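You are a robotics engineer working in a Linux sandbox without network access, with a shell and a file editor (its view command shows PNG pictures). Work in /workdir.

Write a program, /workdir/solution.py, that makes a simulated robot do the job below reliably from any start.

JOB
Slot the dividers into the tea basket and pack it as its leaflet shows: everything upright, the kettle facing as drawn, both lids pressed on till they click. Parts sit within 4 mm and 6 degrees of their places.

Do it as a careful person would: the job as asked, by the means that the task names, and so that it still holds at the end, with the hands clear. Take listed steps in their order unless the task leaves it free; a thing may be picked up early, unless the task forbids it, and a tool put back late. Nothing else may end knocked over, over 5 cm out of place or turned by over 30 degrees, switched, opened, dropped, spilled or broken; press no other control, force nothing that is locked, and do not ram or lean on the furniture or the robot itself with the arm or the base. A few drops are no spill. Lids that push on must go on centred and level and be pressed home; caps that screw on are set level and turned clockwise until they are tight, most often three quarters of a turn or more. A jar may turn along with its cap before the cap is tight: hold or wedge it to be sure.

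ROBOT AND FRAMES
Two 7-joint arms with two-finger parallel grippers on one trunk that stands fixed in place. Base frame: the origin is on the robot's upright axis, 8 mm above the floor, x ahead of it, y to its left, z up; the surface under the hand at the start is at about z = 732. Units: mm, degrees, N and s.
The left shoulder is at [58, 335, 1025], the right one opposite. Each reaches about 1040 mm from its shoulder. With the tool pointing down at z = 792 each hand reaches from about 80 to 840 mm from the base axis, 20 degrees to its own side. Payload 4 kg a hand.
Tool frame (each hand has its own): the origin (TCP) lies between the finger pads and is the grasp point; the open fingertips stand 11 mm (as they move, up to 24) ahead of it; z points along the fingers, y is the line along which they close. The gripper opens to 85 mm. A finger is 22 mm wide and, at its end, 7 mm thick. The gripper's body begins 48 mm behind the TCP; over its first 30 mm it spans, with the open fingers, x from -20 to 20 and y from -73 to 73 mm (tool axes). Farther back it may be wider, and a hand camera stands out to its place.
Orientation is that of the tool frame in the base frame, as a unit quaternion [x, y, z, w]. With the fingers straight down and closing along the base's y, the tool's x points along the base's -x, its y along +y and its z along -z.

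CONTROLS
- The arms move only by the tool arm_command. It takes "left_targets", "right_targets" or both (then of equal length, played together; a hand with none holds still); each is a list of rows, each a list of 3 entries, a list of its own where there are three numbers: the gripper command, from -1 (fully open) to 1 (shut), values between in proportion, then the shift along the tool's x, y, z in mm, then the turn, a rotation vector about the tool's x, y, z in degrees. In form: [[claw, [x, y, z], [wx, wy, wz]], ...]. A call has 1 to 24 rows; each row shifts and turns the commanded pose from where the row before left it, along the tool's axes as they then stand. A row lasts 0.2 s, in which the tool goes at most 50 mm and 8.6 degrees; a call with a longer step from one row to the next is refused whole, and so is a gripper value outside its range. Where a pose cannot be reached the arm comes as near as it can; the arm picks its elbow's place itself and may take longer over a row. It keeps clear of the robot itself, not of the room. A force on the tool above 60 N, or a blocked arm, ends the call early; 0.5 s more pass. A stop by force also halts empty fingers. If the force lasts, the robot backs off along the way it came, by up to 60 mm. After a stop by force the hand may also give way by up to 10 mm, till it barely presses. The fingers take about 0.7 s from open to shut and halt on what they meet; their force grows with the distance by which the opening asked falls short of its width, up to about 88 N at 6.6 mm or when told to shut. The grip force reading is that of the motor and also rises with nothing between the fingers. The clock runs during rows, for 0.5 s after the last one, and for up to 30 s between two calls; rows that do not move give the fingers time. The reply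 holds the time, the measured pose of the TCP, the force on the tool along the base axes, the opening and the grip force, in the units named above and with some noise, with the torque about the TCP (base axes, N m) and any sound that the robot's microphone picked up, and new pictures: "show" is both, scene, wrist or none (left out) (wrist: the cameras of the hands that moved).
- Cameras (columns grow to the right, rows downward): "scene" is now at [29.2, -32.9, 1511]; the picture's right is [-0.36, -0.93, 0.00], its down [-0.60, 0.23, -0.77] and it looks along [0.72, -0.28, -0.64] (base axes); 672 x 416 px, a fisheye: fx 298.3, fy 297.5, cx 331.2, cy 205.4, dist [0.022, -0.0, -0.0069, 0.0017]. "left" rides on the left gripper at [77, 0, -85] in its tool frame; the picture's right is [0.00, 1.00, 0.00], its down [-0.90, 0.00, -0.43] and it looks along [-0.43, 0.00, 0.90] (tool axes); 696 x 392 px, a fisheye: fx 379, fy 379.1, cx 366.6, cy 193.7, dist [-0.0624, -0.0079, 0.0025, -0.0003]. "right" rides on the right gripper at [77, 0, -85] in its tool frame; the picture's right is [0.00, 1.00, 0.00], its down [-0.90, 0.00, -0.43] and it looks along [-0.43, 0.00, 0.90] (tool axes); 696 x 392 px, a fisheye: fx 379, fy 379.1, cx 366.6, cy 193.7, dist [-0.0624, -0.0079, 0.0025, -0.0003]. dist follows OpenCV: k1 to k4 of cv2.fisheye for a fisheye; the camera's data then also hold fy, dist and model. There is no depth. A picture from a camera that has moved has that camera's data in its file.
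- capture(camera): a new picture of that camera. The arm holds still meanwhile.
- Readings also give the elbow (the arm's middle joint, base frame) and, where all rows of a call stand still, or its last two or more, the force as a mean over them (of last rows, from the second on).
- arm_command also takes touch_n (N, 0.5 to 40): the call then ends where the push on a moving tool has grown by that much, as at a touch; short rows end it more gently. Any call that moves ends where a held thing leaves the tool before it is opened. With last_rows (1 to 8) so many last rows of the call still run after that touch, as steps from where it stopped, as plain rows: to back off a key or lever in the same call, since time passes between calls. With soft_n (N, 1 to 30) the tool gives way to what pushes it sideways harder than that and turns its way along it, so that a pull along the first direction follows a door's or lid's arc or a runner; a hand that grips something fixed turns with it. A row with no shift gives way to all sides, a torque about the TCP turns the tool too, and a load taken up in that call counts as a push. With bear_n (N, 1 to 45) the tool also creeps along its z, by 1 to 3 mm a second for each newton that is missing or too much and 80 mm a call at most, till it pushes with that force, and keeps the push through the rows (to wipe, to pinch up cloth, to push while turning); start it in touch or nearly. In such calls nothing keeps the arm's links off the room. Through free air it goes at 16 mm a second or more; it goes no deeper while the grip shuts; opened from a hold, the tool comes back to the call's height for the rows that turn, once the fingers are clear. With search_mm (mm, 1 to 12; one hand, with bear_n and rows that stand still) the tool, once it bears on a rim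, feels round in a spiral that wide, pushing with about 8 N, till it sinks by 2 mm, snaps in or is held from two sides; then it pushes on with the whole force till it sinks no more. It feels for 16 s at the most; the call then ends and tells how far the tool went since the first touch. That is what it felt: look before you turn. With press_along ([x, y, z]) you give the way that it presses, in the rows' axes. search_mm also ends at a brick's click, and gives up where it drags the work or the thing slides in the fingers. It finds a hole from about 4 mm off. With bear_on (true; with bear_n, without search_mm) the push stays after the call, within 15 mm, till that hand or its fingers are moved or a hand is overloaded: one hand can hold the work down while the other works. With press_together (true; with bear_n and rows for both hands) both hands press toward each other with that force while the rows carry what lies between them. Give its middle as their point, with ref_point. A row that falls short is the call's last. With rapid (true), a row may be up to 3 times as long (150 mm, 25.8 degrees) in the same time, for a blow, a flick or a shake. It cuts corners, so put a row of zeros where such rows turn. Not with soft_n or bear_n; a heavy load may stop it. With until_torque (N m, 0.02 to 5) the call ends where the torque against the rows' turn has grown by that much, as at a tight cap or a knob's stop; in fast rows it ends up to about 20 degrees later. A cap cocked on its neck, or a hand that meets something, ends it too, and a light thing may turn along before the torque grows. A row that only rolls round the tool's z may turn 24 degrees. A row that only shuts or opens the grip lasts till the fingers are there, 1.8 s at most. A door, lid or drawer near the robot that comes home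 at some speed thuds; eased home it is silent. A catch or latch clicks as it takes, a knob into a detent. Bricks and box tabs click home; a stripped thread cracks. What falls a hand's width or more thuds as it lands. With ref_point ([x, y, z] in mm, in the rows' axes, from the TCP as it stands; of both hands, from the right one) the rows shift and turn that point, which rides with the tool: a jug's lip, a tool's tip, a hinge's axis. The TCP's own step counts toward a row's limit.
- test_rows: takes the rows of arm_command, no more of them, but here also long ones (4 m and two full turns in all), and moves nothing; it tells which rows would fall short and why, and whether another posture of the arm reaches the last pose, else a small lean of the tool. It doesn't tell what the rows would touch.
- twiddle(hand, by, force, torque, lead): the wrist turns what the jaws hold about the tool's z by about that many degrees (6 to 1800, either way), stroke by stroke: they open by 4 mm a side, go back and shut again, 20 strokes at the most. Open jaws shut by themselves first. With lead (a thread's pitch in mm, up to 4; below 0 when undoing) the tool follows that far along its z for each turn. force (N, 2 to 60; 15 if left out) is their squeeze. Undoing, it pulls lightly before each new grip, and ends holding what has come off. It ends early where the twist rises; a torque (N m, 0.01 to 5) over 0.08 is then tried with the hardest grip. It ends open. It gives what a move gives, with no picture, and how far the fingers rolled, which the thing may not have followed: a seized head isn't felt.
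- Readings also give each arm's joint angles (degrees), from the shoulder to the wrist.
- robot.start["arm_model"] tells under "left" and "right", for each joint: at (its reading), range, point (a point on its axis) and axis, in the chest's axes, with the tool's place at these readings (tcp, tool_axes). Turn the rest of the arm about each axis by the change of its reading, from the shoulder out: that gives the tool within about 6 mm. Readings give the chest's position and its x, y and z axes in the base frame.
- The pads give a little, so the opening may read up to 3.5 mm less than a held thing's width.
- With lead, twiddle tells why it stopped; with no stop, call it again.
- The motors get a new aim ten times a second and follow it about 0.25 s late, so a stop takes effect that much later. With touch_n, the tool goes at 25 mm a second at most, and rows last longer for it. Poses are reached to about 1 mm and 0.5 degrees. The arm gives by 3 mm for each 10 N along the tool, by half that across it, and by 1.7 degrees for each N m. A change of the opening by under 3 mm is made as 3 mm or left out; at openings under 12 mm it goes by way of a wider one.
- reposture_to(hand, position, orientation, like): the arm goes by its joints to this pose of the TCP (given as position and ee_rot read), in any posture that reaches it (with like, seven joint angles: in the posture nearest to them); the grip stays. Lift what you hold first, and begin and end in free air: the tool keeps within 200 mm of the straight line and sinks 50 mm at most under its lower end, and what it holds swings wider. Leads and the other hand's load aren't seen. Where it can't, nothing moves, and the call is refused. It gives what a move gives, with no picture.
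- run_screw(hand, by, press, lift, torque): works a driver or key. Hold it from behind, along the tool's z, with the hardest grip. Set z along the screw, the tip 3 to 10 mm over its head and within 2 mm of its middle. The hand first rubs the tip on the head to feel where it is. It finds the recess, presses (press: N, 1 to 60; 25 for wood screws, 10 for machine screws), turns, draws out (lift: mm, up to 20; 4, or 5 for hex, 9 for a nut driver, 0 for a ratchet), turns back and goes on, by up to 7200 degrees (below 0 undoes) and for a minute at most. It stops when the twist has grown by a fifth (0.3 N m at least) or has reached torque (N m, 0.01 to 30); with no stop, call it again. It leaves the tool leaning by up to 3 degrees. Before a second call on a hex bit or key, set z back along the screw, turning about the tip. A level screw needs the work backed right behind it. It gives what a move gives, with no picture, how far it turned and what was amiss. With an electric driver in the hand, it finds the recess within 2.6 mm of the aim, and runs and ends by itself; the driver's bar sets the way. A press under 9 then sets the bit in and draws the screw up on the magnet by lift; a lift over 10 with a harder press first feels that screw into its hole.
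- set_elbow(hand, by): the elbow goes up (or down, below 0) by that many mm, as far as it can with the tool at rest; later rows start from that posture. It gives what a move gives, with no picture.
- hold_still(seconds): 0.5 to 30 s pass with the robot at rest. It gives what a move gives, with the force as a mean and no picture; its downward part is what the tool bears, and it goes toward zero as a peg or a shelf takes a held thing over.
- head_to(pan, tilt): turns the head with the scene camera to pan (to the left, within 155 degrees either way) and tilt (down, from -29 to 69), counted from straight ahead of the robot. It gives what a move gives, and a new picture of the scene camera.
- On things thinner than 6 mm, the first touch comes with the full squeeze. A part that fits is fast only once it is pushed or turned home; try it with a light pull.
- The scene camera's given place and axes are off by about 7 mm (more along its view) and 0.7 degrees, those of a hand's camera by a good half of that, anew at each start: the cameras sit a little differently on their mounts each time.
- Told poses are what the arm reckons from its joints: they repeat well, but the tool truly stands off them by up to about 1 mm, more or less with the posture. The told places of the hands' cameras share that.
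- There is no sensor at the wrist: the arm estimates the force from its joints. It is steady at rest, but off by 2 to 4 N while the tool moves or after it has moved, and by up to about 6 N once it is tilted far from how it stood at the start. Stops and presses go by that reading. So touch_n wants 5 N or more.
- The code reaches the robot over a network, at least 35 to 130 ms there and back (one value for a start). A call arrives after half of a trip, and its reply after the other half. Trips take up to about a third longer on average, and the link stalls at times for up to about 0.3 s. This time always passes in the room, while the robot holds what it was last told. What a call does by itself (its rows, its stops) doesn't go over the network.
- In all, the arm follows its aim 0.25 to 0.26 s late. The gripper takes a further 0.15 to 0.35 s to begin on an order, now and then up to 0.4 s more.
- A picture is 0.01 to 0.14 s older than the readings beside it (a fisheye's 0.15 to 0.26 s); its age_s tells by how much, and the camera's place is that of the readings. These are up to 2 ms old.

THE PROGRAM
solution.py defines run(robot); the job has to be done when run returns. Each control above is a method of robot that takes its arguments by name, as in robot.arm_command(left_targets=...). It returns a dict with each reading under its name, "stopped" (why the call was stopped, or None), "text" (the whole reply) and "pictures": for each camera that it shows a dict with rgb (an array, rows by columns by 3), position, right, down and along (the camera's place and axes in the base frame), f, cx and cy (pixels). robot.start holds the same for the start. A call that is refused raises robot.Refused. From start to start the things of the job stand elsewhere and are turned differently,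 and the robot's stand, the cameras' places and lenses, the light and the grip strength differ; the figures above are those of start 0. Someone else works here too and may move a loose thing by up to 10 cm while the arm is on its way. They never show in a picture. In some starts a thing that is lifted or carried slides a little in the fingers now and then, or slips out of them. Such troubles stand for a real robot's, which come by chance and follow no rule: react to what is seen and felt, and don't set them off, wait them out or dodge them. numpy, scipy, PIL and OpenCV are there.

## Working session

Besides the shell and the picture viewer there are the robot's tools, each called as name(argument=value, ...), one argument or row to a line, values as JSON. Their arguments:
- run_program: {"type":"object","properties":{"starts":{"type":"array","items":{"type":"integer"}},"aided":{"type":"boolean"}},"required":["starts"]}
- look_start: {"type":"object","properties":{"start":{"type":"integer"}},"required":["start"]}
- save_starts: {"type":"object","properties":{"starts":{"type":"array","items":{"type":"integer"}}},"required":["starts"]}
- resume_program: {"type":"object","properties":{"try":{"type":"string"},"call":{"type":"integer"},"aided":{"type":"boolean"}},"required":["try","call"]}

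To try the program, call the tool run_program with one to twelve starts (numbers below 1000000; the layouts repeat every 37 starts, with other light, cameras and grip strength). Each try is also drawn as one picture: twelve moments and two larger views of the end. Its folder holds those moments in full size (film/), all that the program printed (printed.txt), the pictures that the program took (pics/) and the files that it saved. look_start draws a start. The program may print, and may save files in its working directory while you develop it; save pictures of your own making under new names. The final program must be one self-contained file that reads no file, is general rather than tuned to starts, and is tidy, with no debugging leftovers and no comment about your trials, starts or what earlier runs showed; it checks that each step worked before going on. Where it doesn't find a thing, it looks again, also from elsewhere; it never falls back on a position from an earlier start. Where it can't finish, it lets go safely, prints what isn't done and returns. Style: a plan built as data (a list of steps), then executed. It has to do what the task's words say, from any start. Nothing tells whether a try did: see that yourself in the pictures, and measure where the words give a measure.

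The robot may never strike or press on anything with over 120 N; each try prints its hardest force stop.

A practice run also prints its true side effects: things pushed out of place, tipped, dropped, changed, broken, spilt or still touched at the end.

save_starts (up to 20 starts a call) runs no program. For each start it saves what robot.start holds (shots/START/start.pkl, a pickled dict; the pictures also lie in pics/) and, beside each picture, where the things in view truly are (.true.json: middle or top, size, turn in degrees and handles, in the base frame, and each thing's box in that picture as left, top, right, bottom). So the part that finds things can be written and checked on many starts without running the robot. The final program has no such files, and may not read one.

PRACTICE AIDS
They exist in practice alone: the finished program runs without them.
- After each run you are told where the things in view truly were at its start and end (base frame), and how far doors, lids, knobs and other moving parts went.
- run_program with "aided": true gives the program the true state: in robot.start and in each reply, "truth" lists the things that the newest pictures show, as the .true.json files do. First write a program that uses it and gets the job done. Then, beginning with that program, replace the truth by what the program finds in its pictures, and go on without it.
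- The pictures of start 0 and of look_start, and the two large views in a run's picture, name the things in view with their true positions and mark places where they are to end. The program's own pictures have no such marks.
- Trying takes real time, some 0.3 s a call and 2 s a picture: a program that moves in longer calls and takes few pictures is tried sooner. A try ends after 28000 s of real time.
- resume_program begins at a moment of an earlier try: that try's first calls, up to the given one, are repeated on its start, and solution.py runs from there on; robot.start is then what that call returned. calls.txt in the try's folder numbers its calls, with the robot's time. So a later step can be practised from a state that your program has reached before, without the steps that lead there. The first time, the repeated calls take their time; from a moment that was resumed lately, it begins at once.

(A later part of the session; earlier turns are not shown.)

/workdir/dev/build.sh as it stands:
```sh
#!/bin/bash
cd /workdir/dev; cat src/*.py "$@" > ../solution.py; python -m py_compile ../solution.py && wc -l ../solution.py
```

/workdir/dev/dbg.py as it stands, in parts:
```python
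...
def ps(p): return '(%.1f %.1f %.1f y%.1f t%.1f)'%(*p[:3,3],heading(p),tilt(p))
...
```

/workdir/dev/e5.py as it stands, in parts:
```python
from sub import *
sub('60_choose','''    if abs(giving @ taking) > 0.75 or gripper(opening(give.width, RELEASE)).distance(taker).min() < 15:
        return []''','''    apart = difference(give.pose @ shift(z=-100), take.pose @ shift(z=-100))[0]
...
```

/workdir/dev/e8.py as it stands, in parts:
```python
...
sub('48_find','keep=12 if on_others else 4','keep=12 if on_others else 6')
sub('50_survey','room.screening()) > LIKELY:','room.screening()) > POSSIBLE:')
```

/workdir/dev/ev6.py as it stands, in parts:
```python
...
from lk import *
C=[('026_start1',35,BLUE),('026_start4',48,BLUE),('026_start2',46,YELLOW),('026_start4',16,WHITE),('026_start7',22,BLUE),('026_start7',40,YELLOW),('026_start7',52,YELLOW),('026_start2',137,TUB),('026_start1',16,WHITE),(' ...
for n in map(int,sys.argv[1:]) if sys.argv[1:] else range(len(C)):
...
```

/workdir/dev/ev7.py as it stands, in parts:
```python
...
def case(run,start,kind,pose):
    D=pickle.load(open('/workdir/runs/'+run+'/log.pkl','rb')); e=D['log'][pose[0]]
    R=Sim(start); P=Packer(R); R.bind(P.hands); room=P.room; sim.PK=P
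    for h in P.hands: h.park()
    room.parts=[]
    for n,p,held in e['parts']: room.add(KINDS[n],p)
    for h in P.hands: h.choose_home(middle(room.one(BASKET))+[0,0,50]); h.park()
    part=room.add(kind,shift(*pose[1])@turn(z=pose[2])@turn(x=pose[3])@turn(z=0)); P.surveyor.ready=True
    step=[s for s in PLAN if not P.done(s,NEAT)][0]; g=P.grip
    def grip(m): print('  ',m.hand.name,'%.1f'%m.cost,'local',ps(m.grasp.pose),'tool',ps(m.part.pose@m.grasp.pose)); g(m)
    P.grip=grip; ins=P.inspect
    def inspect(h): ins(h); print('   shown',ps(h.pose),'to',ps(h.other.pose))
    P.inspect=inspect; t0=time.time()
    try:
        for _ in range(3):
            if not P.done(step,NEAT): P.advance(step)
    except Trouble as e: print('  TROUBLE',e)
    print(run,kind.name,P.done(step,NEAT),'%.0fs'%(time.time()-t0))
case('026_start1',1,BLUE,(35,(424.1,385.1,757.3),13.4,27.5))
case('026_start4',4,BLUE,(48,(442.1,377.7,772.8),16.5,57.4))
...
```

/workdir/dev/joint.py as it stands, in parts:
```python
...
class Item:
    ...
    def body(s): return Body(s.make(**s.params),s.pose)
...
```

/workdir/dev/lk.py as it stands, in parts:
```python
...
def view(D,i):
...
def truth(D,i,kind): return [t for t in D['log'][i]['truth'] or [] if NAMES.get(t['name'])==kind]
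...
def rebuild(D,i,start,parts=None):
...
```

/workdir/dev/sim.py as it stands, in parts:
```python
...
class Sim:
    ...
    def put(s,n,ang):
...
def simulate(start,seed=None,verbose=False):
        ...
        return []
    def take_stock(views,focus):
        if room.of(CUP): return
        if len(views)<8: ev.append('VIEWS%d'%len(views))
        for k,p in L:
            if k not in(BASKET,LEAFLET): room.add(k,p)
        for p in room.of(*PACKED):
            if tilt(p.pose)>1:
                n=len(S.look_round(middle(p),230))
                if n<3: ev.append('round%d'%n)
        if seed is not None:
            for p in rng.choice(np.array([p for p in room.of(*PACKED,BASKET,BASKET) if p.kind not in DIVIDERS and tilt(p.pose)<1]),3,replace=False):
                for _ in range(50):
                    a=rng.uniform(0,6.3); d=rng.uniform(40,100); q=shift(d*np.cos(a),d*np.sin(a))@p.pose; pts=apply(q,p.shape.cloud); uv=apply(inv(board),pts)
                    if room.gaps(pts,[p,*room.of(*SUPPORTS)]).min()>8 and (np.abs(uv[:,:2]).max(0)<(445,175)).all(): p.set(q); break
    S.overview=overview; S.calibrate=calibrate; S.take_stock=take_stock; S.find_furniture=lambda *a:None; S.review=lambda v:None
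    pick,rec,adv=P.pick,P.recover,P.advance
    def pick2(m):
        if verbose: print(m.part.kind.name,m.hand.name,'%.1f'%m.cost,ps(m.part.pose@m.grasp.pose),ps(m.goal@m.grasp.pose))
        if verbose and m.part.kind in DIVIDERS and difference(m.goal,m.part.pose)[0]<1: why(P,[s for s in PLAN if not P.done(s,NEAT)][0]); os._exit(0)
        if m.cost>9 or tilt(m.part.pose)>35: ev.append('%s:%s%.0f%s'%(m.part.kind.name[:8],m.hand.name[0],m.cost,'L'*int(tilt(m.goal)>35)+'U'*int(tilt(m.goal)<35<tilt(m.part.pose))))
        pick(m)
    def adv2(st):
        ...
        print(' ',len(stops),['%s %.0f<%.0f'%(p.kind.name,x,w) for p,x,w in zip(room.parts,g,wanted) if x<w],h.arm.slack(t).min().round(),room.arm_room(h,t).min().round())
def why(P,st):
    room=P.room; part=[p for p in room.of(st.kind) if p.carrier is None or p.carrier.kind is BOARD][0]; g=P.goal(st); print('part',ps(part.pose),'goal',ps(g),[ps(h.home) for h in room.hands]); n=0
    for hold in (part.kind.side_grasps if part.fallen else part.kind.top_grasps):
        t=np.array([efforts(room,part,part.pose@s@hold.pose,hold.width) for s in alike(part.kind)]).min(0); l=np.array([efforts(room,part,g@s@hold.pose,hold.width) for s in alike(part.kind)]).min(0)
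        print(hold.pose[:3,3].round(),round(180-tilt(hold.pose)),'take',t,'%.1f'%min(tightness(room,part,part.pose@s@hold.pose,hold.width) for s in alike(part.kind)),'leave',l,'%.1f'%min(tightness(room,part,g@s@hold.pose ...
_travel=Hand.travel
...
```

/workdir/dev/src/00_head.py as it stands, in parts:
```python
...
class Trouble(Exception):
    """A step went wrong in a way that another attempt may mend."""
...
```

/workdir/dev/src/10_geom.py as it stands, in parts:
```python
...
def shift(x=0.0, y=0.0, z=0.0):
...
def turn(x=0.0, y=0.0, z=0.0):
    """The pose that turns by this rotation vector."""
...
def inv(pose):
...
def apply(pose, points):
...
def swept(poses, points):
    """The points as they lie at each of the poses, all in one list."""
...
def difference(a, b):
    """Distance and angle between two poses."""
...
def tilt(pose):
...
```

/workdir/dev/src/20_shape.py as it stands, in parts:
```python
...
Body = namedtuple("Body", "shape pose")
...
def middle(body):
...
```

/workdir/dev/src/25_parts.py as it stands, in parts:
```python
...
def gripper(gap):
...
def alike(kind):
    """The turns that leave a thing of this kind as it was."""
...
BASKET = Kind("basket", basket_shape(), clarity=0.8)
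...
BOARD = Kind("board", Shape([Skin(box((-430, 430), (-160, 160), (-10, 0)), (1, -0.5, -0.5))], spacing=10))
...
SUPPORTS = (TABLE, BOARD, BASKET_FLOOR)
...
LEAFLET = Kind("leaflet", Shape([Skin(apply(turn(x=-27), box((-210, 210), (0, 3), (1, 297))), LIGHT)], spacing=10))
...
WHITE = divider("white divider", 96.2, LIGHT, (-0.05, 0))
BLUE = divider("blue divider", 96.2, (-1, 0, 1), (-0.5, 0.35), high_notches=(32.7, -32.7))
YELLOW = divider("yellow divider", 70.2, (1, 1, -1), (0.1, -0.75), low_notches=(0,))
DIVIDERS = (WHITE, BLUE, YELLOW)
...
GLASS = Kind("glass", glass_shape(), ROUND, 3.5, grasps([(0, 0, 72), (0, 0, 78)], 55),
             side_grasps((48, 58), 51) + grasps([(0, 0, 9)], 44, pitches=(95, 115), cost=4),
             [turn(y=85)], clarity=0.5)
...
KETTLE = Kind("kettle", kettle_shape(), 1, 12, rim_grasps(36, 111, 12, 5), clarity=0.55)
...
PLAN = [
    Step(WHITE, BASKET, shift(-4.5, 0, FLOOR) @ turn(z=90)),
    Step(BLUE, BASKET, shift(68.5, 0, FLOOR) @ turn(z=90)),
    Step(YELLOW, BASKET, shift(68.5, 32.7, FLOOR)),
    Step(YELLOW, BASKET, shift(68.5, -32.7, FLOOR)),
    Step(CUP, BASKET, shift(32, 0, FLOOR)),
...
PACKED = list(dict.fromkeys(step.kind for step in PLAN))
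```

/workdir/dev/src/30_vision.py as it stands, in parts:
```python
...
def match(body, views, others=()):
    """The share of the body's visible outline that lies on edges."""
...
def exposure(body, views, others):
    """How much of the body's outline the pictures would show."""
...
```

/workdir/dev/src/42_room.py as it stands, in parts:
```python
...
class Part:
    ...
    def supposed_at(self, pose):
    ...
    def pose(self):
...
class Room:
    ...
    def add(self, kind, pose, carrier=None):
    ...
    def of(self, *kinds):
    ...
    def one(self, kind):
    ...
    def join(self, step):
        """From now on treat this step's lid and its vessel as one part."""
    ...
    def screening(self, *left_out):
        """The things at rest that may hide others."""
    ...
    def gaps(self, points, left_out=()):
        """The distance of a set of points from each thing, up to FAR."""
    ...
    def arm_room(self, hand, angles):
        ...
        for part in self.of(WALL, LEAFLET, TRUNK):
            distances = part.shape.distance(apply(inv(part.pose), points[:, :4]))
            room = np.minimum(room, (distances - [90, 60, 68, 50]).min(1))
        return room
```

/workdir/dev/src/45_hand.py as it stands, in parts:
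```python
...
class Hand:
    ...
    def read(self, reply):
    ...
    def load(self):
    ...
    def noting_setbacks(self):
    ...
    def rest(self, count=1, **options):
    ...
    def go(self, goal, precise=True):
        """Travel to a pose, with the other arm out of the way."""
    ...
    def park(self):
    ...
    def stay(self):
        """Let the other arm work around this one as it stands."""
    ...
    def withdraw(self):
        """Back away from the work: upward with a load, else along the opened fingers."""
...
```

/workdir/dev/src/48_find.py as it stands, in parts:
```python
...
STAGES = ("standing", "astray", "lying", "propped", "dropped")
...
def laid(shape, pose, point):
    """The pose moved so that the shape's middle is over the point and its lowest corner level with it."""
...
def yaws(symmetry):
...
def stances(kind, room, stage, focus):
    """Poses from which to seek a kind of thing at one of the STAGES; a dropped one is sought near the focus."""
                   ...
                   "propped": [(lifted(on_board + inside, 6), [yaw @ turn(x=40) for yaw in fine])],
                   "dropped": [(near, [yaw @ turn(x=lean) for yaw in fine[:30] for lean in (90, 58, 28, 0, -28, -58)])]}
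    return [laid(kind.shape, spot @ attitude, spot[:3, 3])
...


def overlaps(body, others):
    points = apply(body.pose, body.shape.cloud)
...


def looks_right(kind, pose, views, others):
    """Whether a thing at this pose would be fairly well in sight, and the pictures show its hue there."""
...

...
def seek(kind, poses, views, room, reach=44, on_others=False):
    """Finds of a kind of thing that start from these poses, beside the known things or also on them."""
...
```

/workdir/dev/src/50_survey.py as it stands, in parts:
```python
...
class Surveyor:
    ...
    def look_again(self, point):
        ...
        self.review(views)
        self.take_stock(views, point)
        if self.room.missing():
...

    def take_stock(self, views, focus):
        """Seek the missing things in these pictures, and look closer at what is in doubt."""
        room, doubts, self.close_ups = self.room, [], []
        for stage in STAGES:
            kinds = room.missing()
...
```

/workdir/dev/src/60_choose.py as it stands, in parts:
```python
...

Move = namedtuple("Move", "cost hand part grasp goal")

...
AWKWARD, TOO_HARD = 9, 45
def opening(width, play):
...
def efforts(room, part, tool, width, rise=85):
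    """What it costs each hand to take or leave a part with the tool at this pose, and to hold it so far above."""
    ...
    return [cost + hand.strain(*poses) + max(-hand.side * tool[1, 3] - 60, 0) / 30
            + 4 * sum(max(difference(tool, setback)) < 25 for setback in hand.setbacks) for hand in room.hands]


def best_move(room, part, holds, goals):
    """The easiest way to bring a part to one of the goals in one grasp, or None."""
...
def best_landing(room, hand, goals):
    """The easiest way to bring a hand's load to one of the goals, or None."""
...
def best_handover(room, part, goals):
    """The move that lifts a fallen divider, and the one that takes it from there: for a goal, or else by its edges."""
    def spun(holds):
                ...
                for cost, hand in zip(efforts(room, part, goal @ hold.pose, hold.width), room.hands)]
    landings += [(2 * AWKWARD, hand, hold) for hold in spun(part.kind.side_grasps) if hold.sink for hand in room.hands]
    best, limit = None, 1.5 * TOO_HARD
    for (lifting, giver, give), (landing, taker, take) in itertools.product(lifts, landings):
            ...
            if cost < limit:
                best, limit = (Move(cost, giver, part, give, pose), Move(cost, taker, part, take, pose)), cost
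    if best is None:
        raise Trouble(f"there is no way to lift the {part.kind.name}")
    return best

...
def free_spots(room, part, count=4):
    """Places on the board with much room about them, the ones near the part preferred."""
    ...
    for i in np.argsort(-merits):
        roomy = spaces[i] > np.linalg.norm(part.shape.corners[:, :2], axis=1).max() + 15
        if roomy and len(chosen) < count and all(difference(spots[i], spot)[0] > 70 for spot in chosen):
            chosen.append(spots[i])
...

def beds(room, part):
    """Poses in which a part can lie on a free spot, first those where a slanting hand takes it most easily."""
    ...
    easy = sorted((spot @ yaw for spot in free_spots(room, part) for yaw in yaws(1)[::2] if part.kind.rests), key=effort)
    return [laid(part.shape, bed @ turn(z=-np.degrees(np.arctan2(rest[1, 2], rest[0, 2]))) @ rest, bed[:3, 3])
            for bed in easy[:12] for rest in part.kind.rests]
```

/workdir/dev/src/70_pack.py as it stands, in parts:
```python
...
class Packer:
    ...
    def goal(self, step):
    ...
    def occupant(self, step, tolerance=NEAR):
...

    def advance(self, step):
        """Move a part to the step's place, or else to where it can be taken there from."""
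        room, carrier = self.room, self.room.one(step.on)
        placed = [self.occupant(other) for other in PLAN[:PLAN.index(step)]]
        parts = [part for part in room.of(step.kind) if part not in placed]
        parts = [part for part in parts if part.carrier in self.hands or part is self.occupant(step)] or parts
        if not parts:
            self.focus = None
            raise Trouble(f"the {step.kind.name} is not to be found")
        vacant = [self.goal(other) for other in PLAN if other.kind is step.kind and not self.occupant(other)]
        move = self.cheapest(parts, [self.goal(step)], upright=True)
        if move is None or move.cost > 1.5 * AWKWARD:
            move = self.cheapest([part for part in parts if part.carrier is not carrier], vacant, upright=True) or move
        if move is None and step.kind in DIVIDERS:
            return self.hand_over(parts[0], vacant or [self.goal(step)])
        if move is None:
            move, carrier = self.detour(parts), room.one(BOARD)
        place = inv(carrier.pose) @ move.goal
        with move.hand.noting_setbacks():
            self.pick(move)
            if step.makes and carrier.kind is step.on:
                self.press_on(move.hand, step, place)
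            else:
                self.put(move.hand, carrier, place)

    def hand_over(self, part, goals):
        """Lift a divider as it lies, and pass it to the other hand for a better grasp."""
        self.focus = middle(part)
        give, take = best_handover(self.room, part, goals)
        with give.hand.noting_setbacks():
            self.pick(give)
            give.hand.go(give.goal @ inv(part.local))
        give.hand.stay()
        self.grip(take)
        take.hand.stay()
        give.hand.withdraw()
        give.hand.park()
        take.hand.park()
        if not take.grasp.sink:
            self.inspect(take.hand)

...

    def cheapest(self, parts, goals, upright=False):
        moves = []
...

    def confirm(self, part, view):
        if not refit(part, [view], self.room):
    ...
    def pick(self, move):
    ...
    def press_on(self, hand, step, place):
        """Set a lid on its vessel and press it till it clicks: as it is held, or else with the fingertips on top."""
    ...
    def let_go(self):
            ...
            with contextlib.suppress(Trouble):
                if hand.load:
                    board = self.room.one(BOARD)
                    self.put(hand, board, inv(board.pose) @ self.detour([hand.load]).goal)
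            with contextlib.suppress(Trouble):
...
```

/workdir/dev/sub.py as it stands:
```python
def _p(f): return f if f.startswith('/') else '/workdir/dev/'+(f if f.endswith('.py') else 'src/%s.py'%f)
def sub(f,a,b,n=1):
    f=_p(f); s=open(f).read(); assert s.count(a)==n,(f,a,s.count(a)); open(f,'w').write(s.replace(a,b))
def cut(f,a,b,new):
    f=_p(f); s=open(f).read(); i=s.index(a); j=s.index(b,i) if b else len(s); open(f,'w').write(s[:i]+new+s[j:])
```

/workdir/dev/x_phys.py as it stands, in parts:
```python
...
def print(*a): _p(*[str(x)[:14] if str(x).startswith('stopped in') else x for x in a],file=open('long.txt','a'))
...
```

View /workdir/v/a.png

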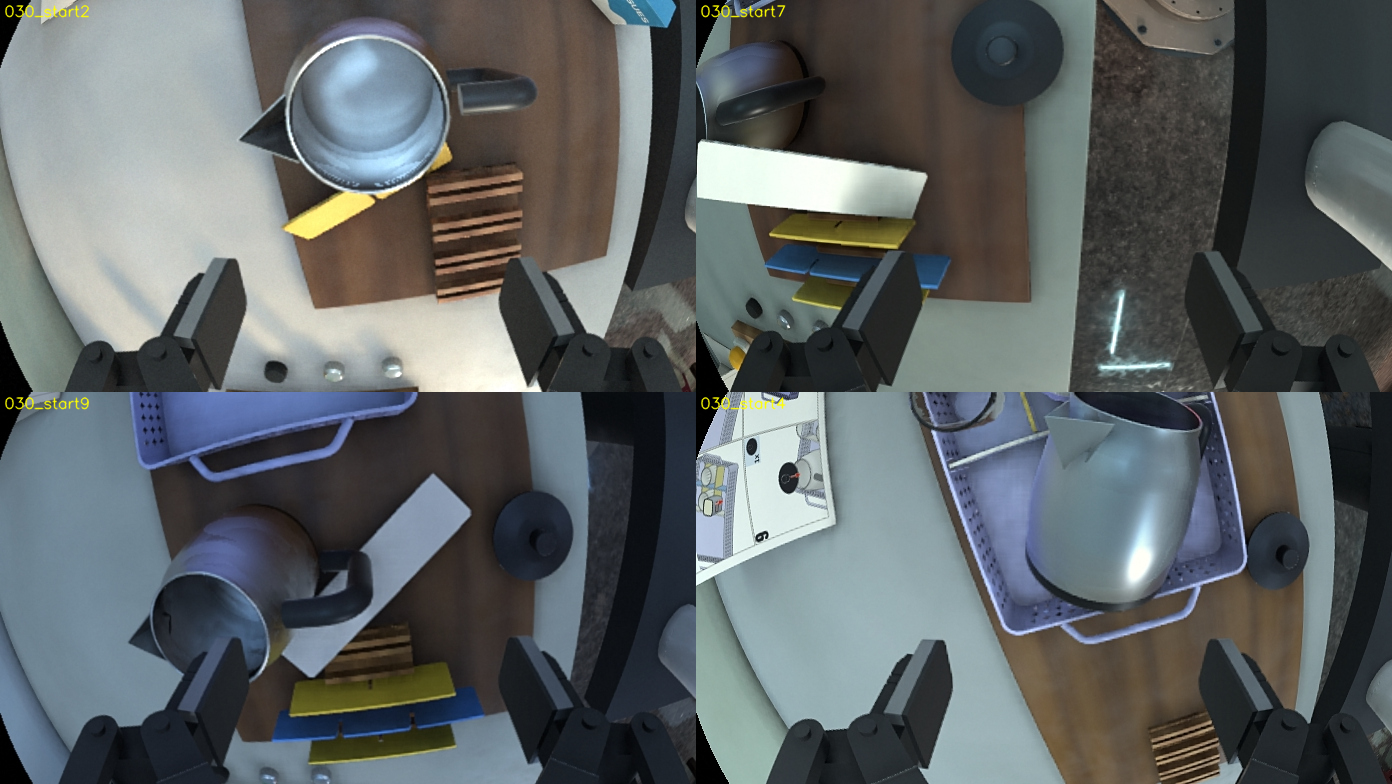

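```bash
cd /workdir/dev; export OMP_NUM_THREADS=1; python - <<'E'
from sub import *
sub('sim.py',"def why(P,st):\n    room=P.room;","def why(P,st):\n    room=P.room; print('basket',ps(room.one(BASKET).pose),'was',ps(room.one(BASKET).origin));")
sub('sim.py',"        print(hold.pose[:3,3].round(),","        if (n:=n+1)<12: print(hold.pose[:3,3].round(),")
sub('sim.py',"        if verbose and m.part.kind in DIVIDERS and difference(m.goal,m.part.pose)[0]<1: why","        cnt[m.part]+=1\n        if verbose and cnt[m.part]>4: why")
sub('sim.py',"    pick,rec,adv=","    cnt=Counter(); pick,rec,adv=")
E
(for a in "5 29" "5 33" "6 11"; do timeout 170 python sim.py -m $a -v | tail -14 | cut -c1-150; done > o1.txt 2>&1) & (for a in "6 20" "6 24"; do timeout 170 python sim.py -m $a -v | tail -14 | cut -c1-150; done;  timeout 170 python sim.py -v 30 | tail -8 | cut -c1-220) > o2.txt 2>&1; wait; cat o1.txt o2.txt
```

```text
sugar tub right 1.1 (471.0 -364.0 812.3 y-115.0 t180.0) (541.0 -325.0 812.3 y-120.0 t180.0)
sugar tub right 0.9 (541.0 -325.0 812.3 y-120.0 t180.0) (541.0 -305.0 812.3 y-120.0 t180.0)
sugar tub right 0.9 (541.0 -305.0 812.3 y-120.0 t180.0) (541.0 -305.0 812.3 y-120.0 t180.0)
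sugar tub right 0.9 (541.0 -305.0 812.3 y-120.0 t180.0) (541.0 -305.0 812.3 y-120.0 t180.0)
sugar tub right 0.9 (541.0 -305.0 812.3 y-120.0 t180.0) (541.0 -305.0 812.3 y-120.0 t180.0)
basket (457.1 -62.2 744.0 y-90.0 t0.0) was (536.0 -40.0 744.0 y-90.0 t0.0)
part (541.0 -305.0 744.0 y-120.0 t0.0) goal (391.5 -94.2 748.0 y-90.0 t0.0) ['(370.0 335.0 1070.0 y50.0 t180.0)', '(310.0 -395.0 1070.0 y-50.0 t180.0)
[-0.  0. 68.] 0 take [ inf 0.44] 0.0 leave [inf inf] inf
[ 3.  0. 68.] 15 take [ inf 0.74] 0.0 leave [inf inf] inf
[-3.  0. 68.] 15 take [ inf 0.47] 0.0 leave [inf inf] inf
[ 4.  0. 68.] 22 take [9.84 1.11] 0.0 leave [inf inf] inf
[-4.  0. 68.] 22 take [9.84 0.79] 0.0 leave [inf inf] inf
[ 6.  0. 67.] 30 take [10.22  1.35] 0.0 leave [inf inf] inf
[-6.  0. 67.] 30 take [10.23  1.31] 0.0 leave [inf inf] inf
there is no way to move the pink lid
basket (662.0 44.0 745.0 y-94.0 t0.0) was (662.0 44.0 745.0 y-94.0 t0.0)
part (464.3 -333.8 735.0 y-4.0 t0.0) goal (594.3 16.7 801.4 y-94.0 t0.0) ['(370.0 335.0 1070.0 y80.0 t180.0)', '(370.0 -335.0 1070.0 y-20.0 t180.0)']
[-0.  0. 22.] 0 take [inf inf] inf leave [2.59 2.63] 2.3
[ 3.  0. 22.] 15 take [inf inf] inf leave [3.36 3.26] 2.7
[-3.  0. 22.] 15 take [inf inf] inf leave [3.56 3.26] 2.7
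[ 4.  0. 22.] 22 take [inf inf] inf leave [4.16 3.82] 2.8
[-4.  0. 22.] 22 take [inf inf] inf leave [4.16 3.82] 2.8
[ 5.  0. 21.] 30 take [inf inf] inf leave [5.27 4.57] 3.0
[-5.  0. 21.] 30 take [inf inf] inf leave [5.27 4.57] 3.0
[ 6.  0. 20.] 38 take [inf inf] inf leave [5.7  5.14] 3.1
[-6.  0. 20.] 38 take [inf inf] inf leave [5.7  5.14] 3.1
[ 7.  0. 20.] 45 take [inf inf] inf leave [5.97 5.51] 3.2
[-7.  0. 20.] 45 take [inf inf] inf leave [5.97 5.51] 3.2
Traceback (most recent call last):
  File "/workdir/dev/sim.py", line 84, in adv2
    try: adv(st)
         ~~~^^^^
  File "<string>", line 1827, in advance
  File "<string>", line 1841, in hand_over
  File "<string>", line 1707, in best_handover
Trouble: there is no way to lift the yellow divider

During handling of the above exception, another exception occurred:

Traceback (most recent call last):
  File "/workdir/dev/sim.py", line 120, in <module>
    for s in a: simulate(int(s),seed and seed*100+int(s),vb)
                ~~~~~~~~^^^^^^^^^^^^^^^^^^^^^^^^^^^^^^^^^^^^
  File "/workdir/dev/sim.py", line 91, in simulate
    try: P.work(PLAN); P.let_go()
         ~~~~~~^^^^^^
  File "<string>", line 1777, in work
  File "<string>", line 1793, in persist
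  File "<string>", line 1778, in <lambda>
  File "/workdir/dev/sim.py", line 87, in adv2
    if verbose: print(e); why(P,st); os._exit(0)
                          ~~~^^^^^^
  File "/workdir/dev/sim.py", line 106, in why
    room=P.room; print('basket',ps(room.one(BASKET).pose),'was',ps(room.one(BASKET).origin)); part=[p for p in room.of(st.kind) if p.carrier is None or p.carrier.kind is BOARD][0]; g=P.goal(st); print('part',ps(part.pose),'goal',ps(g),[ps(h.home) for h in room.hands]); n=0
                                                                                                                                                        ^^^^^^^^^^^^^^
AttributeError: 'Hand' object has no attribute 'kind'
white divider right 6.7 (485.3 169.3 799.3 y171.0 t180.0) (550.4 -166.8 797.3 y-9.0 t180.0)
blue divider left 13.1 (571.0 224.3 798.9 y-9.0 t165.0) (535.3 -238.4 796.9 y-9.0 t165.0)
yellow divider right 10.9 (500.2 201.7 799.3 y171.0 t180.0) (526.9 -267.6 797.3 y-99.0 t180.0)
yellow divider left 20.4 (600.4 254.4 791.3 y-9.0 t180.0) (608.1 14.0 957.6 y-0.0 t135.0)
there is no way to lift the yellow divider
basket (510.0 -165.0 747.0 y-99.0 t0.0) was (510.0 -165.0 747.0 y-99.0 t0.0)
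there is no way to move the pink lid
basket (497.0 11.0 758.0 y-93.0 t0.0) was (497.0 11.0 758.0 y-93.0 t0.0)
part (287.4 -376.1 755.5 y-122.4 t13.0) goal (429.8 -17.5 814.4 y87.0 t0.0) ['(310.0 395.0 1070.0 y50.0 t180.0)', '(250.0 -335.0 1070.0 y-50.0 t180.0)
[-0.  0. 22.] 0 take [inf inf] 4.1 leave [2.64 2.67] 2.3
[ 3.  0. 22.] 15 take [inf inf] 6.8 leave [3.55 3.6 ] 2.7
[-3.  0. 22.] 15 take [inf inf] 7.3 leave [3.22 3.18] 2.7
[ 4.  0. 22.] 22 take [inf inf] inf leave [4.25 4.16] 2.8
[-4.  0. 22.] 22 take [inf inf] inf leave [3.82 3.74] 2.8
[ 5.  0. 21.] 30 take [inf inf] inf leave [4.84 4.6 ] 3.0
[-5.  0. 21.] 30 take [inf inf] inf leave [4.84 4.6 ] 3.0
[ 6.  0. 20.] 38 take [inf inf] inf leave [8.43 6.5 ] 3.1
[-6.  0. 20.] 38 take [inf inf] inf leave [8.49 6.51] 3.1
[ 7.  0. 20.] 45 take [inf inf] inf leave [inf inf] 3.2
[-7.  0. 20.] 45 take [inf inf] inf leave [inf inf] 3.2
sugar tub right 4.1 (728.3 -466.6 820.4 y-81.2 t178.3) (676.3 -387.1 827.0 y-86.0 t165.0)
sugar tub right 0.6 (676.5 -390.1 827.3 y-86.0 t180.0) (669.5 -290.3 827.3 y-86.0 t180.0)
sugar tub right 0.6 (669.5 -290.3 827.3 y-86.0 t180.0) (669.5 -290.3 827.3 y-86.0 t180.0)
sugar tub right 0.6 (669.5 -290.3 827.3 y-86.0 t180.0) (669.5 -290.3 827.3 y-86.0 t180.0)
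sugar tub right 0.6 (669.5 -290.3 827.3 y-86.0 t180.0) (669.5 -290.3 827.3 y-86.0 t180.0)
basket (586.9 -34.5 759.0 y-86.0 t0.0) was (686.0 -23.0 759.0 y-86.0 t0.0)
part (669.5 -290.3 759.0 y4.0 t0.0) goal (523.7 -71.0 763.0 y-86.0 t0.0) ['(370.0 335.0 1070.0 y80.0 t180.0)', '(370.0 -335.0 1070.0 y-80.0 t180.0)']
[-0.  0. 68.] 0 take [ inf 0.31] 0.0 leave [inf inf] inf
[ 3.  0. 68.] 15 take [inf 0.5] 0.0 leave [inf inf] inf
[-3.  0. 68.] 15 take [inf 0.5] 0.0 leave [inf inf] inf
[ 4.  0. 68.] 22 take [ inf 0.73] 0.0 leave [inf inf] inf
[-4.  0. 68.] 22 take [ inf 0.73] 0.0 leave [inf inf] inf
[ 6.  0. 67.] 30 take [inf 1.1] 0.0 leave [inf inf] inf
[-6.  0. 67.] 30 take [ inf 1.14] 0.0 leave [inf inf] inf
```

```bash
cd /workdir/dev; export OMP_NUM_THREADS=1; cat > e9.py <<'E'
from sub import *
sub('60_choose','Move = namedtuple("Move", "cost hand part grasp goal")','''# A move ends on a carrier, or in the other hand's move that takes the part over, or else on the board.
Move = namedtuple("Move", "cost hand part grasp goal carrier takeover", defaults=[None, None])''')
sub('60_choose','''            + 4 * sum(max(difference(tool, setback)) < 25 for setback in hand.setbacks) for hand in room.hands]''','''            + 4 * sum(max(difference(tool, setback)) < 25 for setback in hand.setbacks)
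            if hand.load in (None, part) else np.inf for hand in room.hands]''')
sub('60_choose','''    """The move that lifts a fallen divider, and the one that takes it from there: for a goal, or else by its edges."""''','''    """A move that passes a divider to the other hand, which takes it for a goal or else by its edges; or None."""''')
sub('60_choose','''    landings += [(2 * AWKWARD, hand, hold) for hold in spun(part.kind.side_grasps) if hold.sink for hand in room.hands]
''','''    landings += [(AWKWARD + min(cost for cost, lander, _ in landings if lander is not hand), hand, hold)
                 for hold in spun(part.kind.side_grasps) if hold.sink for hand in room.hands]
''')
sub('60_choose','''                best, limit = (Move(cost, giver, part, give, pose), Move(cost, taker, part, take, pose)), cost
    if best is None:
        raise Trouble(f"there is no way to lift the {part.kind.name}")
''','''                best, limit = Move(cost, giver, part, give, pose, takeover=Move(0, taker, part, take, pose)), cost
''')
sub('60_choose','''        roomy = spaces[i] > np.linalg.norm(part.shape.corners[:, :2], axis=1).max() + 15
        if roomy and len(chosen)''','''        if spaces[i] > 45 and len(chosen)''')
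sub('60_choose','def beds(room, part):','''def has_room(room, part, pose):
    return room.gaps(apply(pose, part.shape.cloud), [part, *room.of(*SUPPORTS)]).min() > 12


def stands(room, part):
    """Poses in which a part can stand on a free spot."""
    poses = [spot @ yaw for spot in free_spots(room, part) for yaw in yaws(part.kind.symmetry)[::2]]
    return [pose for pose in poses if has_room(room, part, pose)]


def beds(room, part):''')
sub('60_choose','''    return [laid(part.shape, bed @ turn(z=-np.degrees(np.arctan2(rest[1, 2], rest[0, 2]))) @ rest, bed[:3, 3])
            for bed in easy[:12] for rest in part.kind.rests]
''','''    poses = [laid(part.shape, bed @ turn(z=-np.degrees(np.arctan2(rest[1, 2], rest[0, 2]))) @ rest, bed[:3, 3])
             for bed in easy[:12] for rest in part.kind.rests]
    return [pose for pose in poses if has_room(room, part, pose)]


def cheapest(room, parts, goals):
    """The easiest way to bring one of the parts, held or not, to one of the goals; or None."""
    moves = [best_landing(room, part.carrier, goals) if part.carrier in room.hands
             else best_move(room, part, part.kind.side_grasps if part.fallen else part.kind.top_grasps, goals)
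             for part in parts]
    return min(filter(None, moves), key=lambda move: move.cost, default=None)


def standing_up(room, part):
    """The easiest way to stand a part on a free spot, or a divider where it came from; or None."""
    return cheapest(room, [part], [part.origin] if part.kind in DIVIDERS else stands(room, part))


def preparing(room, part, poses, sequel):
    """A move of a part to one of the poses after which sequel() gives an easy move; or None."""
    best, least = None, np.inf
    for pose in poses:
        move = cheapest(room, [part], [pose]) if least > 1.2 * AWKWARD else None
        with part.supposed_at(pose):
            then = move and sequel()
        if then and move.cost + then.cost < least:
            best, least = move, move.cost + then.cost
    return best
''')
cut('70_pack','    def advance(self, step):','    def inspect(','''    def advance(self, step):
        """Move a part to the step's place, or else nearer to that, or else a thing that is in its way."""
        placed = [self.occupant(other) for other in PLAN[:PLAN.index(step)]]
        parts = [part for part in self.room.of(step.kind) if part not in placed]
        parts = [part for part in parts if part.carrier in self.hands or part is self.occupant(step)] or parts
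        if not parts:
            self.focus = None
            raise Trouble(f"the {step.kind.name} is not to be found")
        self.focus = middle(parts[0])
        move = self.next_move(step, parts) or self.clearing(step, parts)
        if move is None:
            raise Trouble(f"there is no way to move the {step.kind.name}")
        carrier = move.carrier or self.room.one(BOARD)
        place = inv(carrier.pose) @ move.goal
        with move.hand.noting_setbacks():
            self.pick(move)
            if move.takeover:
                self.hand_over(move.hand, move.takeover)
            elif step.makes and move.carrier:
                self.press_on(move.hand, step, place)
            else:
                self.put(move.hand, carrier, place)

    def next_move(self, step, parts):
        return self.placing(step, parts) or next(filter(None, (self.detour(step, part) for part in parts)), None)

    def vacancies(self, kind):
        return [self.goal(step) for step in PLAN if step.kind is kind and not self.occupant(step)]

    def placing(self, step, parts):
        """The easiest move of one of the parts to the step's place, or else to a like one; or None."""
        room, carrier = self.room, self.room.one(step.on)
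        parts = [part for part in parts if part.carrier in self.hands or not part.fallen]
        move = cheapest(room, parts, [self.goal(step)])
        if move is None or move.cost > 1.5 * AWKWARD:
            outside = [part for part in parts if part.carrier is not carrier]
            move = cheapest(room, outside, self.vacancies(step.kind)) or move
        return move and move._replace(carrier=carrier)

    def detour(self, step, part):
        """A move after which a part is easier to take: in the other hand, upright, or lying on a free spot; or None."""
        room, held = self.room, part.carrier in self.hands
        if part.kind in DIVIDERS:
            goals = self.vacancies(step.kind) or [self.goal(step)]
            return best_handover(room, part, goals) if held or tilt(part.pose) > 5 else None
        if not (held or part.fallen):
            return preparing(room, part, stands(room, part), lambda: self.placing(step, [part]))
        move = standing_up(room, part)
        if move is None or move.cost > AWKWARD and part.carrier is None:
            move = preparing(room, part, beds(room, part), lambda: standing_up(room, part)) or move
        return move

    def clearing(self, step, parts):
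        """A move that takes away a loose thing that is in the way of the parts or of the step's place; or None."""
        def distance(other):
            return min(np.linalg.norm(middle(other) - point) for point in (self.goal(step)[:3, 3], *map(middle, parts)))

        room = self.room
        loose = [other for other in room.of(*PACKED) if other.carrier in (None, room.one(BOARD))
                 and other not in parts and other.kind not in DIVIDERS and distance(other) < 220]
        for other in sorted(loose, key=distance):
            with other.supposed_at(shift(z=-1000)):
                helps = self.next_move(step, parts)
            poses = (beds if other.fallen else stands)(room, other) if helps else []
            move = preparing(room, other, poses, lambda: self.next_move(step, parts))
            if move:
                return move
        return None

    def hand_over(self, hand, takeover):
        hand.go(takeover.goal @ inv(hand.load.local))
        hand.stay()
        self.grip(takeover)
        hand.other.stay()
        hand.withdraw()
        hand.park()
        hand.other.park()
        if not takeover.grasp.sink:
            self.inspect(hand.other)

''')
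cut('70_pack','    def cheapest(self','    def confirm(','')
sub('70_pack','''                if hand.load:
                    board = self.room.one(BOARD)
                    self.put(hand, board, inv(board.pose) @ self.detour([hand.load]).goal)''','''                move = hand.load and standing_up(self.room, hand.load)
                if move:
                    self.put(hand, self.room.one(BOARD), inv(self.room.one(BOARD).pose) @ move.goal)''')
sub('48_find','''for lean in (90, 58, 28, 0, -28, -58)])]}''','''for lean in (90, 58, 28, 0, -28, -58)]),
                               (near[::5], [yaw @ turn(y=slope) @ turn(x=lean)
                                            for yaw in fine for slope in (20, 40) for lean in (0, 90)])]}''')
sub('sim.py',"if m.cost>9 or","if m.cost>9 or not m.carrier or")
E
python e9.py; (for a in "5 29" "5 33" "6 11"; do timeout 250 python sim.py -m $a | cut -c1-190; done > o1.txt 2>&1) & (for a in "6 20" "6 24"; do timeout 250 python sim.py -m $a | cut -c1-190; done; python ev7.py | grep -v "^ ") > o2.txt 2>&1; wait; cat o1.txt o2.txt; awk '/^c58[0-9]/{f=1} f' ../runs/030_start4/long.txt | grep -v "refit basket" | grep "glass\|TROUB" | head -32 | cut -c1-150
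```

```text
29 t34 rows1718 rep11 tissue p:l4 pink lid:r14 
33 t81 rows1210 rep14 cup:r2L cup:r5U !!pink lid: there is no way to move the pink lid !!pink lid: there is no way to move the pink lid FAIL 
11 t76 rows1931 rep11 blue div:l13 yellow d:r11 tissue p:r2 cup:r3L cup:r6U sugar tu:r10 pink lid:r15 
20 t86 rows1487 rep11 tissue p:r2 pink lid:r15 
24 t51 rows1468 rep3 tissue p:l3 sugar tu:r10 
026_start1 blue divider True 3s
026_start4 blue divider True 2s
026_start2 yellow divider True 1s
026_start4 white divider True 1s
023_start54 white divider True 2s
023_start54 white divider True 1s
c586 STEP glass t1147
c592    refit glass [95] False m0.02 d0.0/0.0 
c592 TROUBLE grip the glass is not where it was
c607    refit glass [96, 97, 98] True m0.59 d0.2/0.2 
c607    refit glass [96, 97, 98] False m0.01 d0.0/0.0 
c607    seek glass 38 1.11 0.34 0.31 0.20 0.00 0.00
c607   add glass (732.0 -170.5 755.7 y-75.4 t0.0)
c607 STEP glass t1175
c613    refit glass [99] True m0.57 d0.2/0.9 
c624 DROP glass 4 (747.3 -223.6 864.7 y-75.9 t5.5)
c626 TROUBLE advance dropped
c641    refit glass [101, 102, 103] True m0.61 d3.6/0.8 
c641    seek glass 38 0.00 0.23 0.23 0.00 0.17 0.00
c641    seek glass 72 0.34 0.23 0.21 0.16 0.18 0.17
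c641    seek glass 2016 0.77 0.67 0.65 0.63 0.65 0.60
c651    seek glass 1 0.33
c651   examine glass 0.77 (430.5 -210.0 766.5 y108.7 t85.0) False 106
c651    seek glass 1104 1.01 0.75 0.63 0.60 0.56 0.48
c661    seek glass 1 0.13
c661   examine glass 1.01 (355.4 -183.3 768.1 y-58.0 t63.8) False 109
c671    seek glass 1 0.13
c671   examine glass 0.75 (369.3 -243.3 767.8 y-58.3 t63.1) False 112
c671    seek glass 3285 0.00 0.00 0.00 0.00 0.00 0.00 0.00 0.00 0.00 0.00 0.00 0.00
c671    seek glass 1 0.13
c671   examine glass 1.01 (355.4 -183.3 768.1 y-58.0 t63.8) False 112
c671    seek glass 1 0.33
c671   examine glass 0.77 (430.5 -210.0 766.5 y108.7 t85.0) False 112
c671    seek glass 1 0.13
c671   examine glass 0.75 (369.3 -243.3 767.8 y-58.3 t63.1) False 112
c671    seek glass 1 0.11
c671   examine glass 0.67 (426.8 -164.2 782.6 y122.2 t90.5) False 112
c671    seek glass 1 0.18
```

```bash
cd /workdir/dev; export OMP_NUM_THREADS=1; cat > t1.py <<'E'
from lk import *
D=load('030_start4'); room,h=rebuild(D,104,4); V=[view(D,j) for j in range(101,104)]; O=room.screening()
print(truth(D,103,'glass')); print([(p.kind.name,middle(p).round()) for p in room.of(GLASS,LEAFLET)])
F=seek(GLASS,stances(GLASS,room,'standing',np.zeros(3)),V,room)
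for f in F[:2]:
    b=Body(GLASS.shape,f.pose)
    print('%.2f'%f.score,middle(b).round(),f.pose[:3,2].round(2),'exp %.0f %.0f'%(exposure(b,V,O),exposure(b,V,[])),[round(match(b,[v],O),2) for v in V],[o.kind.name for o in O if overlaps(b,[o])])
E
python t1.py | cut -c1-600
```

```text
[{'name': 'small tea glass', 'centre': [736.0, -172.0, 798.0], 'size': [56.0, 56.0, 84.0], 'yaw': 122.0, 'tilt': 0, 'foot_top_z': [755.0, 840.0]}, {'name': 'small tea glass', 'centre': [800.0, -219.0, 777.0], 'size': [56.0, 56.0, 84.0], 'yaw': 115.0, 'tilt': 95, 'foot_top_z': [738.0, 815.0]}]
[('leaflet', array([ 905., -119.,  878.])), ('glass', array([ 735., -172.,  798.]))]
0.00 [622. -98. 792.] [0.03 0.01 1.  ] exp 125 138 [np.float64(0.09), np.float64(0.2), np.float64(0.17)] ['cup']
0.00 [ 560. -118.  798.] [-0.1  -0.    0.99] exp 69 106 [0.0, np.float64(0.12), 0.0] ['tissue pack']
```

```bash
cd /workdir/dev; export OMP_NUM_THREADS=1; python - <<'E'
s=open('ev7.py').read(); i=s.index("case('026_start1'")
C=[l[4:] for l in s[i:].strip().split('\n')]+["('030_start2',2,YELLOW,(43,(502.2,323.6,753.9),31.9,45.8))","('030_start9',9,WHITE,(19,(469.5,256.6,773.3),47.3,96.4))"]
open('ev7.py','w').write(s[:i]+"C=["+",\n".join(C)+"]\nfor n in map(int,sys.argv[1:]) if sys.argv[1:] else range(len(C)): case(*C[n])\n")
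from sub import *
sub('ev6.py',"('029_start1',119,GLASS)]","('029_start1',119,GLASS),('030_start7',16,WHITE)]")
E
python ev7.py 6 7 | cut -c1-140 & python ev6.py 12; wait
```

```text
   left 3.2 local (30.2 -0.0 46.3 y-0.0 t180.0) tool (449.3 340.2 805.7 y9.1 t180.0)
030_start2 yellow divider True 0s
   left 6.3 local (-84.2 23.1 21.9 y-180.0 t90.0) tool (430.3 178.2 793.9 y-132.7 t173.6)
   right 0.0 local (40.2 -0.0 46.3 y-0.0 t180.0) tool (542.2 -16.8 960.5 y0.0 t135.0)
   shown (530.5 83.0 979.2 y24.2 t180.0) to (365.5 308.8 1105.8 y70.8 t155.7)
030_start9 white divider True 2s
12 030_start7 16 white divider [([506.0, 321.0, 815.0], -28.0, 90)]
     lying 2520 5s 0.84(d465 y-95 t70) 0.70(d319 y90 t97) 0.69(d317 y90 t97) 0.62(d189 y90 t79)
     dropped 10260 30s 0.92(d1 y152 t90) 0.92(d1 y152 t90) 0.85(d89 y0 t24) 0.76(d100 y-0 t29)
```

```bash
cd /workdir/dev; export OMP_NUM_THREADS=1; python - <<'E'
from sub import *
sub('ev7.py',"    part=room.add(kind,shift(*pose[1])@turn(z=pose[2])@turn(x=pose[3])@turn(z=0)); P","    if pose[1:]: room.add(kind,shift(*pose[1])@turn(z=pose[2])@turn(x=pose[3]))\n    P")
sub('ev7.py',"(43,(502.2,323.6,753.9),31.9,45.8)","(55,)")
sub('ev7.py',"(19,(469.5,256.6,773.3),47.3,96.4)","(25,)")
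sub('ev7.py',"print('  ',m.hand.name,","print('  ',m.part.kind.name,m.hand.name,")
sub('50_survey','        self.take_stock(views, point)','        self.take_stock(views, point, (STAGES[0], STAGES[-1], *STAGES[1:-1]))')
sub('50_survey','def take_stock(self, views, focus):','def take_stock(self, views, focus, stages=STAGES):')
sub('50_survey','for stage in STAGES:','for stage in stages:')
sub('sim.py','def take_stock(views,focus):','def take_stock(views,*a):')
E
python ev7.py 6 | cut -c1-140 & python ev7.py 7 | cut -c1-140; wait
```

```text
  TROUBLE there is no way to move the yellow divider
030_start2 yellow divider False 4s
   kettle left 0.8 local (33.0 0.0 125.1 y90.0 t168.0) tool (581.7 198.2 884.0 y8.8 t168.0)
   white divider left 3.7 local (-35.0 23.1 21.9 y-0.0 t90.0) tool (462.5 213.0 790.6 y47.3 t171.7)
   white divider right 0.0 local (40.2 -0.0 46.3 y-0.0 t180.0) tool (597.6 -16.8 960.5 y0.0 t135.0)
   shown (530.6 83.0 979.3 y24.2 t180.0) to (365.5 308.8 1105.8 y70.8 t155.7)
030_start9 white divider True 4s
```

```bash
cd /workdir/dev; export OMP_NUM_THREADS=1; cat > t1.py <<'E'
from lk import *
D=load('030_start2'); room,h=rebuild(D,55,2); part=[p for p in room.of(YELLOW) if p.fallen][0]; room.parts.remove(room.one(KETTLE)); print(ps(part.pose))
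for hold in YELLOW.side_grasps:
  for spin in alike(BLUE):
    tool=part.pose@spin@hold.pose
    if 180-tilt(tool)>67: continue
    g=room.gaps(swept([tool @ shift(z=-back) for back in (0,20,40,60)], gripper(opening(hold.width,8)).cloud),[part])
    print(ps(spin@hold.pose),round(180-tilt(tool)),[(p.kind.name[:8],round(x,1)) for p,x in zip(room.parts,g.tolist()) if x<3],np.round(efforts(room,part,tool,hold.width,60),1))
E
python t1.py | awk 'NR%2==1'
```

```text
(502.2 323.6 753.9 y31.9 t45.8)
(35.0 23.1 21.9 y-0.0 t90.0) 44 [('board', -4.8)] [inf inf]
(-35.0 23.1 21.9 y-0.0 t90.0) 44 [('board', -4.5), ('divider ', -8.8)] [inf inf]
(58.2 23.1 21.9 y-0.0 t90.0) 44 [('board', -4.8)] [inf inf]
(-58.2 23.1 21.9 y-0.0 t90.0) 44 [('board', -4.5), ('divider ', -8.8)] [inf inf]
(-61.2 0.0 38.3 y-0.0 t180.0) 46 [('basket', 1.8), ('board', -0.4), ('divider ', 2.4)] [inf inf]
(-68.4 0.0 36.4 y-0.0 t150.0) 53 [('basket', -2.6), ('board', -3.3), ('divider ', 1.3)] [inf inf]
(-54.0 0.0 36.4 y-0.0 t150.0) 53 [('board', -3.2), ('divider ', -0.4)] [inf inf]
(-61.2 0.0 38.3 y180.0 t180.0) 46 [('basket', 1.8), ('board', -0.4), ('divider ', 2.5)] [inf inf]
(-54.0 0.0 36.4 y180.0 t150.0) 53 [('board', -3.2), ('divider ', -0.4)] [inf inf]
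(-68.4 0.0 36.4 y180.0 t150.0) 53 [('basket', -2.6), ('board', -3.3), ('divider ', 1.3)] [inf inf]
```

```bash
cd /workdir/dev; export OMP_NUM_THREADS=1; python - <<'E'
from sub import *
sub('70_pack','''            poses = (beds if other.fallen else stands)(room, other) if helps else []
            move = preparing(room, other, poses, lambda: self.next_move(step, parts))
''','''            poses = (beds if other.fallen else stands)(room, other)
            move = helps and preparing(room, other, poses, lambda: self.next_move(step, parts))
            if not move and any(part.fallen and distances(part, other).min() < 4 for part in parts):
                move = cheapest(room, [other], poses)
''')
sub('70_pack','''"""A move that takes away a loose thing that is in the way of the parts or of the step's place; or None."""''','''"""A move that takes away a loose thing that props up one of the parts, or is in the step's way; or None."""''')
cut('48_find','def overlaps(','def looks_right','''def distances(body, other):
    """How far points all over a body are from another one."""
    return other.shape.distance(apply(inv(other.pose) @ body.pose, body.shape.cloud))


def overlaps(body, others):
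    return any(np.mean(distances(body, other) < -2) > 0.04 for other in others)


''')
sub('42_room','distances = part.shape','gaps = part.shape'); sub('42_room','(distances - [90','(gaps - [90')
E
python ev7.py 6 | cut -c1-140; grep -n "distances" src/*.py | cut -c1-100; cat ev4.py | head -30;  ./build.sh x_run.py x_drop.py
```

```text
   kettle left 0.8 local (-33.0 0.0 125.1 y90.0 t168.0) tool (506.4 264.1 878.4 y9.1 t168.0)
  TROUBLE there is no way to move the yellow divider
030_start2 yellow divider False 7s
src/48_find.py:95:def distances(body, other):
src/48_find.py:101:    return any(np.mean(distances(body, other) < -2) > 0.04 for other in others)
src/70_pack.py:131:            if not move and any(part.fallen and distances(part, other).min() < 4 
from lk import *
import collections
R=[]
for d in sorted(glob.glob('/workdir/runs/%s*'%sys.argv[1])):
    r=os.path.basename(d); st=int(r.split('start')[1]); D=load(r); L=D['log']; n=0
    for i in range(1,len(L)-1):
        H=lambda j:any(h for n,p,h in L[j]['parts'])
        if not(H(i) and not H(i-1) and L[i+1]['hand']!=L[i]['hand']): continue
        room,h=rebuild(D,i,st,L[i+1]['parts']); ld=h.load; own,aside=view(D,i),view(D,i+1); basket=room.one(BASKET)
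        aside.screens.append(Body(gripper(round(h.gap)),h.pose))
        s,p=fit(basket,[aside],(2,2,2,0,0,0),[ld,*room.screening(basket)],reaches=(4,1.5))
        if s>LIKELY: aside.told=basket.pose@inv(p)@aside.told
        V=[aside] if ld.kind in DIVIDERS else [aside,own]; O=room.screening()
        T=truth(D,i,ld.kind.name)
        if not T: continue
        t=min(T,key=lambda t:np.linalg.norm(t['centre']-middle(ld))); A=h.pose[:3,:3]
        def rep(q): return np.r_[((middle(Body(ld.shape,q))-t['centre'])@A)[[0,2]],tilt(q)-t['tilt']]
        s1,q1=(fit_lengthwise if ld.kind in DIVIDERS else fit)(ld,V,SLIDING,O,h.pose); s0,q0=fit(ld,V,SEATED,O,h.pose,(2,1.5)); m=match(ld,V,O)
        s2,q2=fit(ld,V,(1,.7,1,0,0,0),O,h.pose,(1.5,))
        R.append((ld.kind.name,st,i,np.r_[m,s2,s0,s1],rep(ld.pose),rep(q1)))
pickle.dump(R,open('ev4.pkl','wb'))
2203 ../solution.py
```

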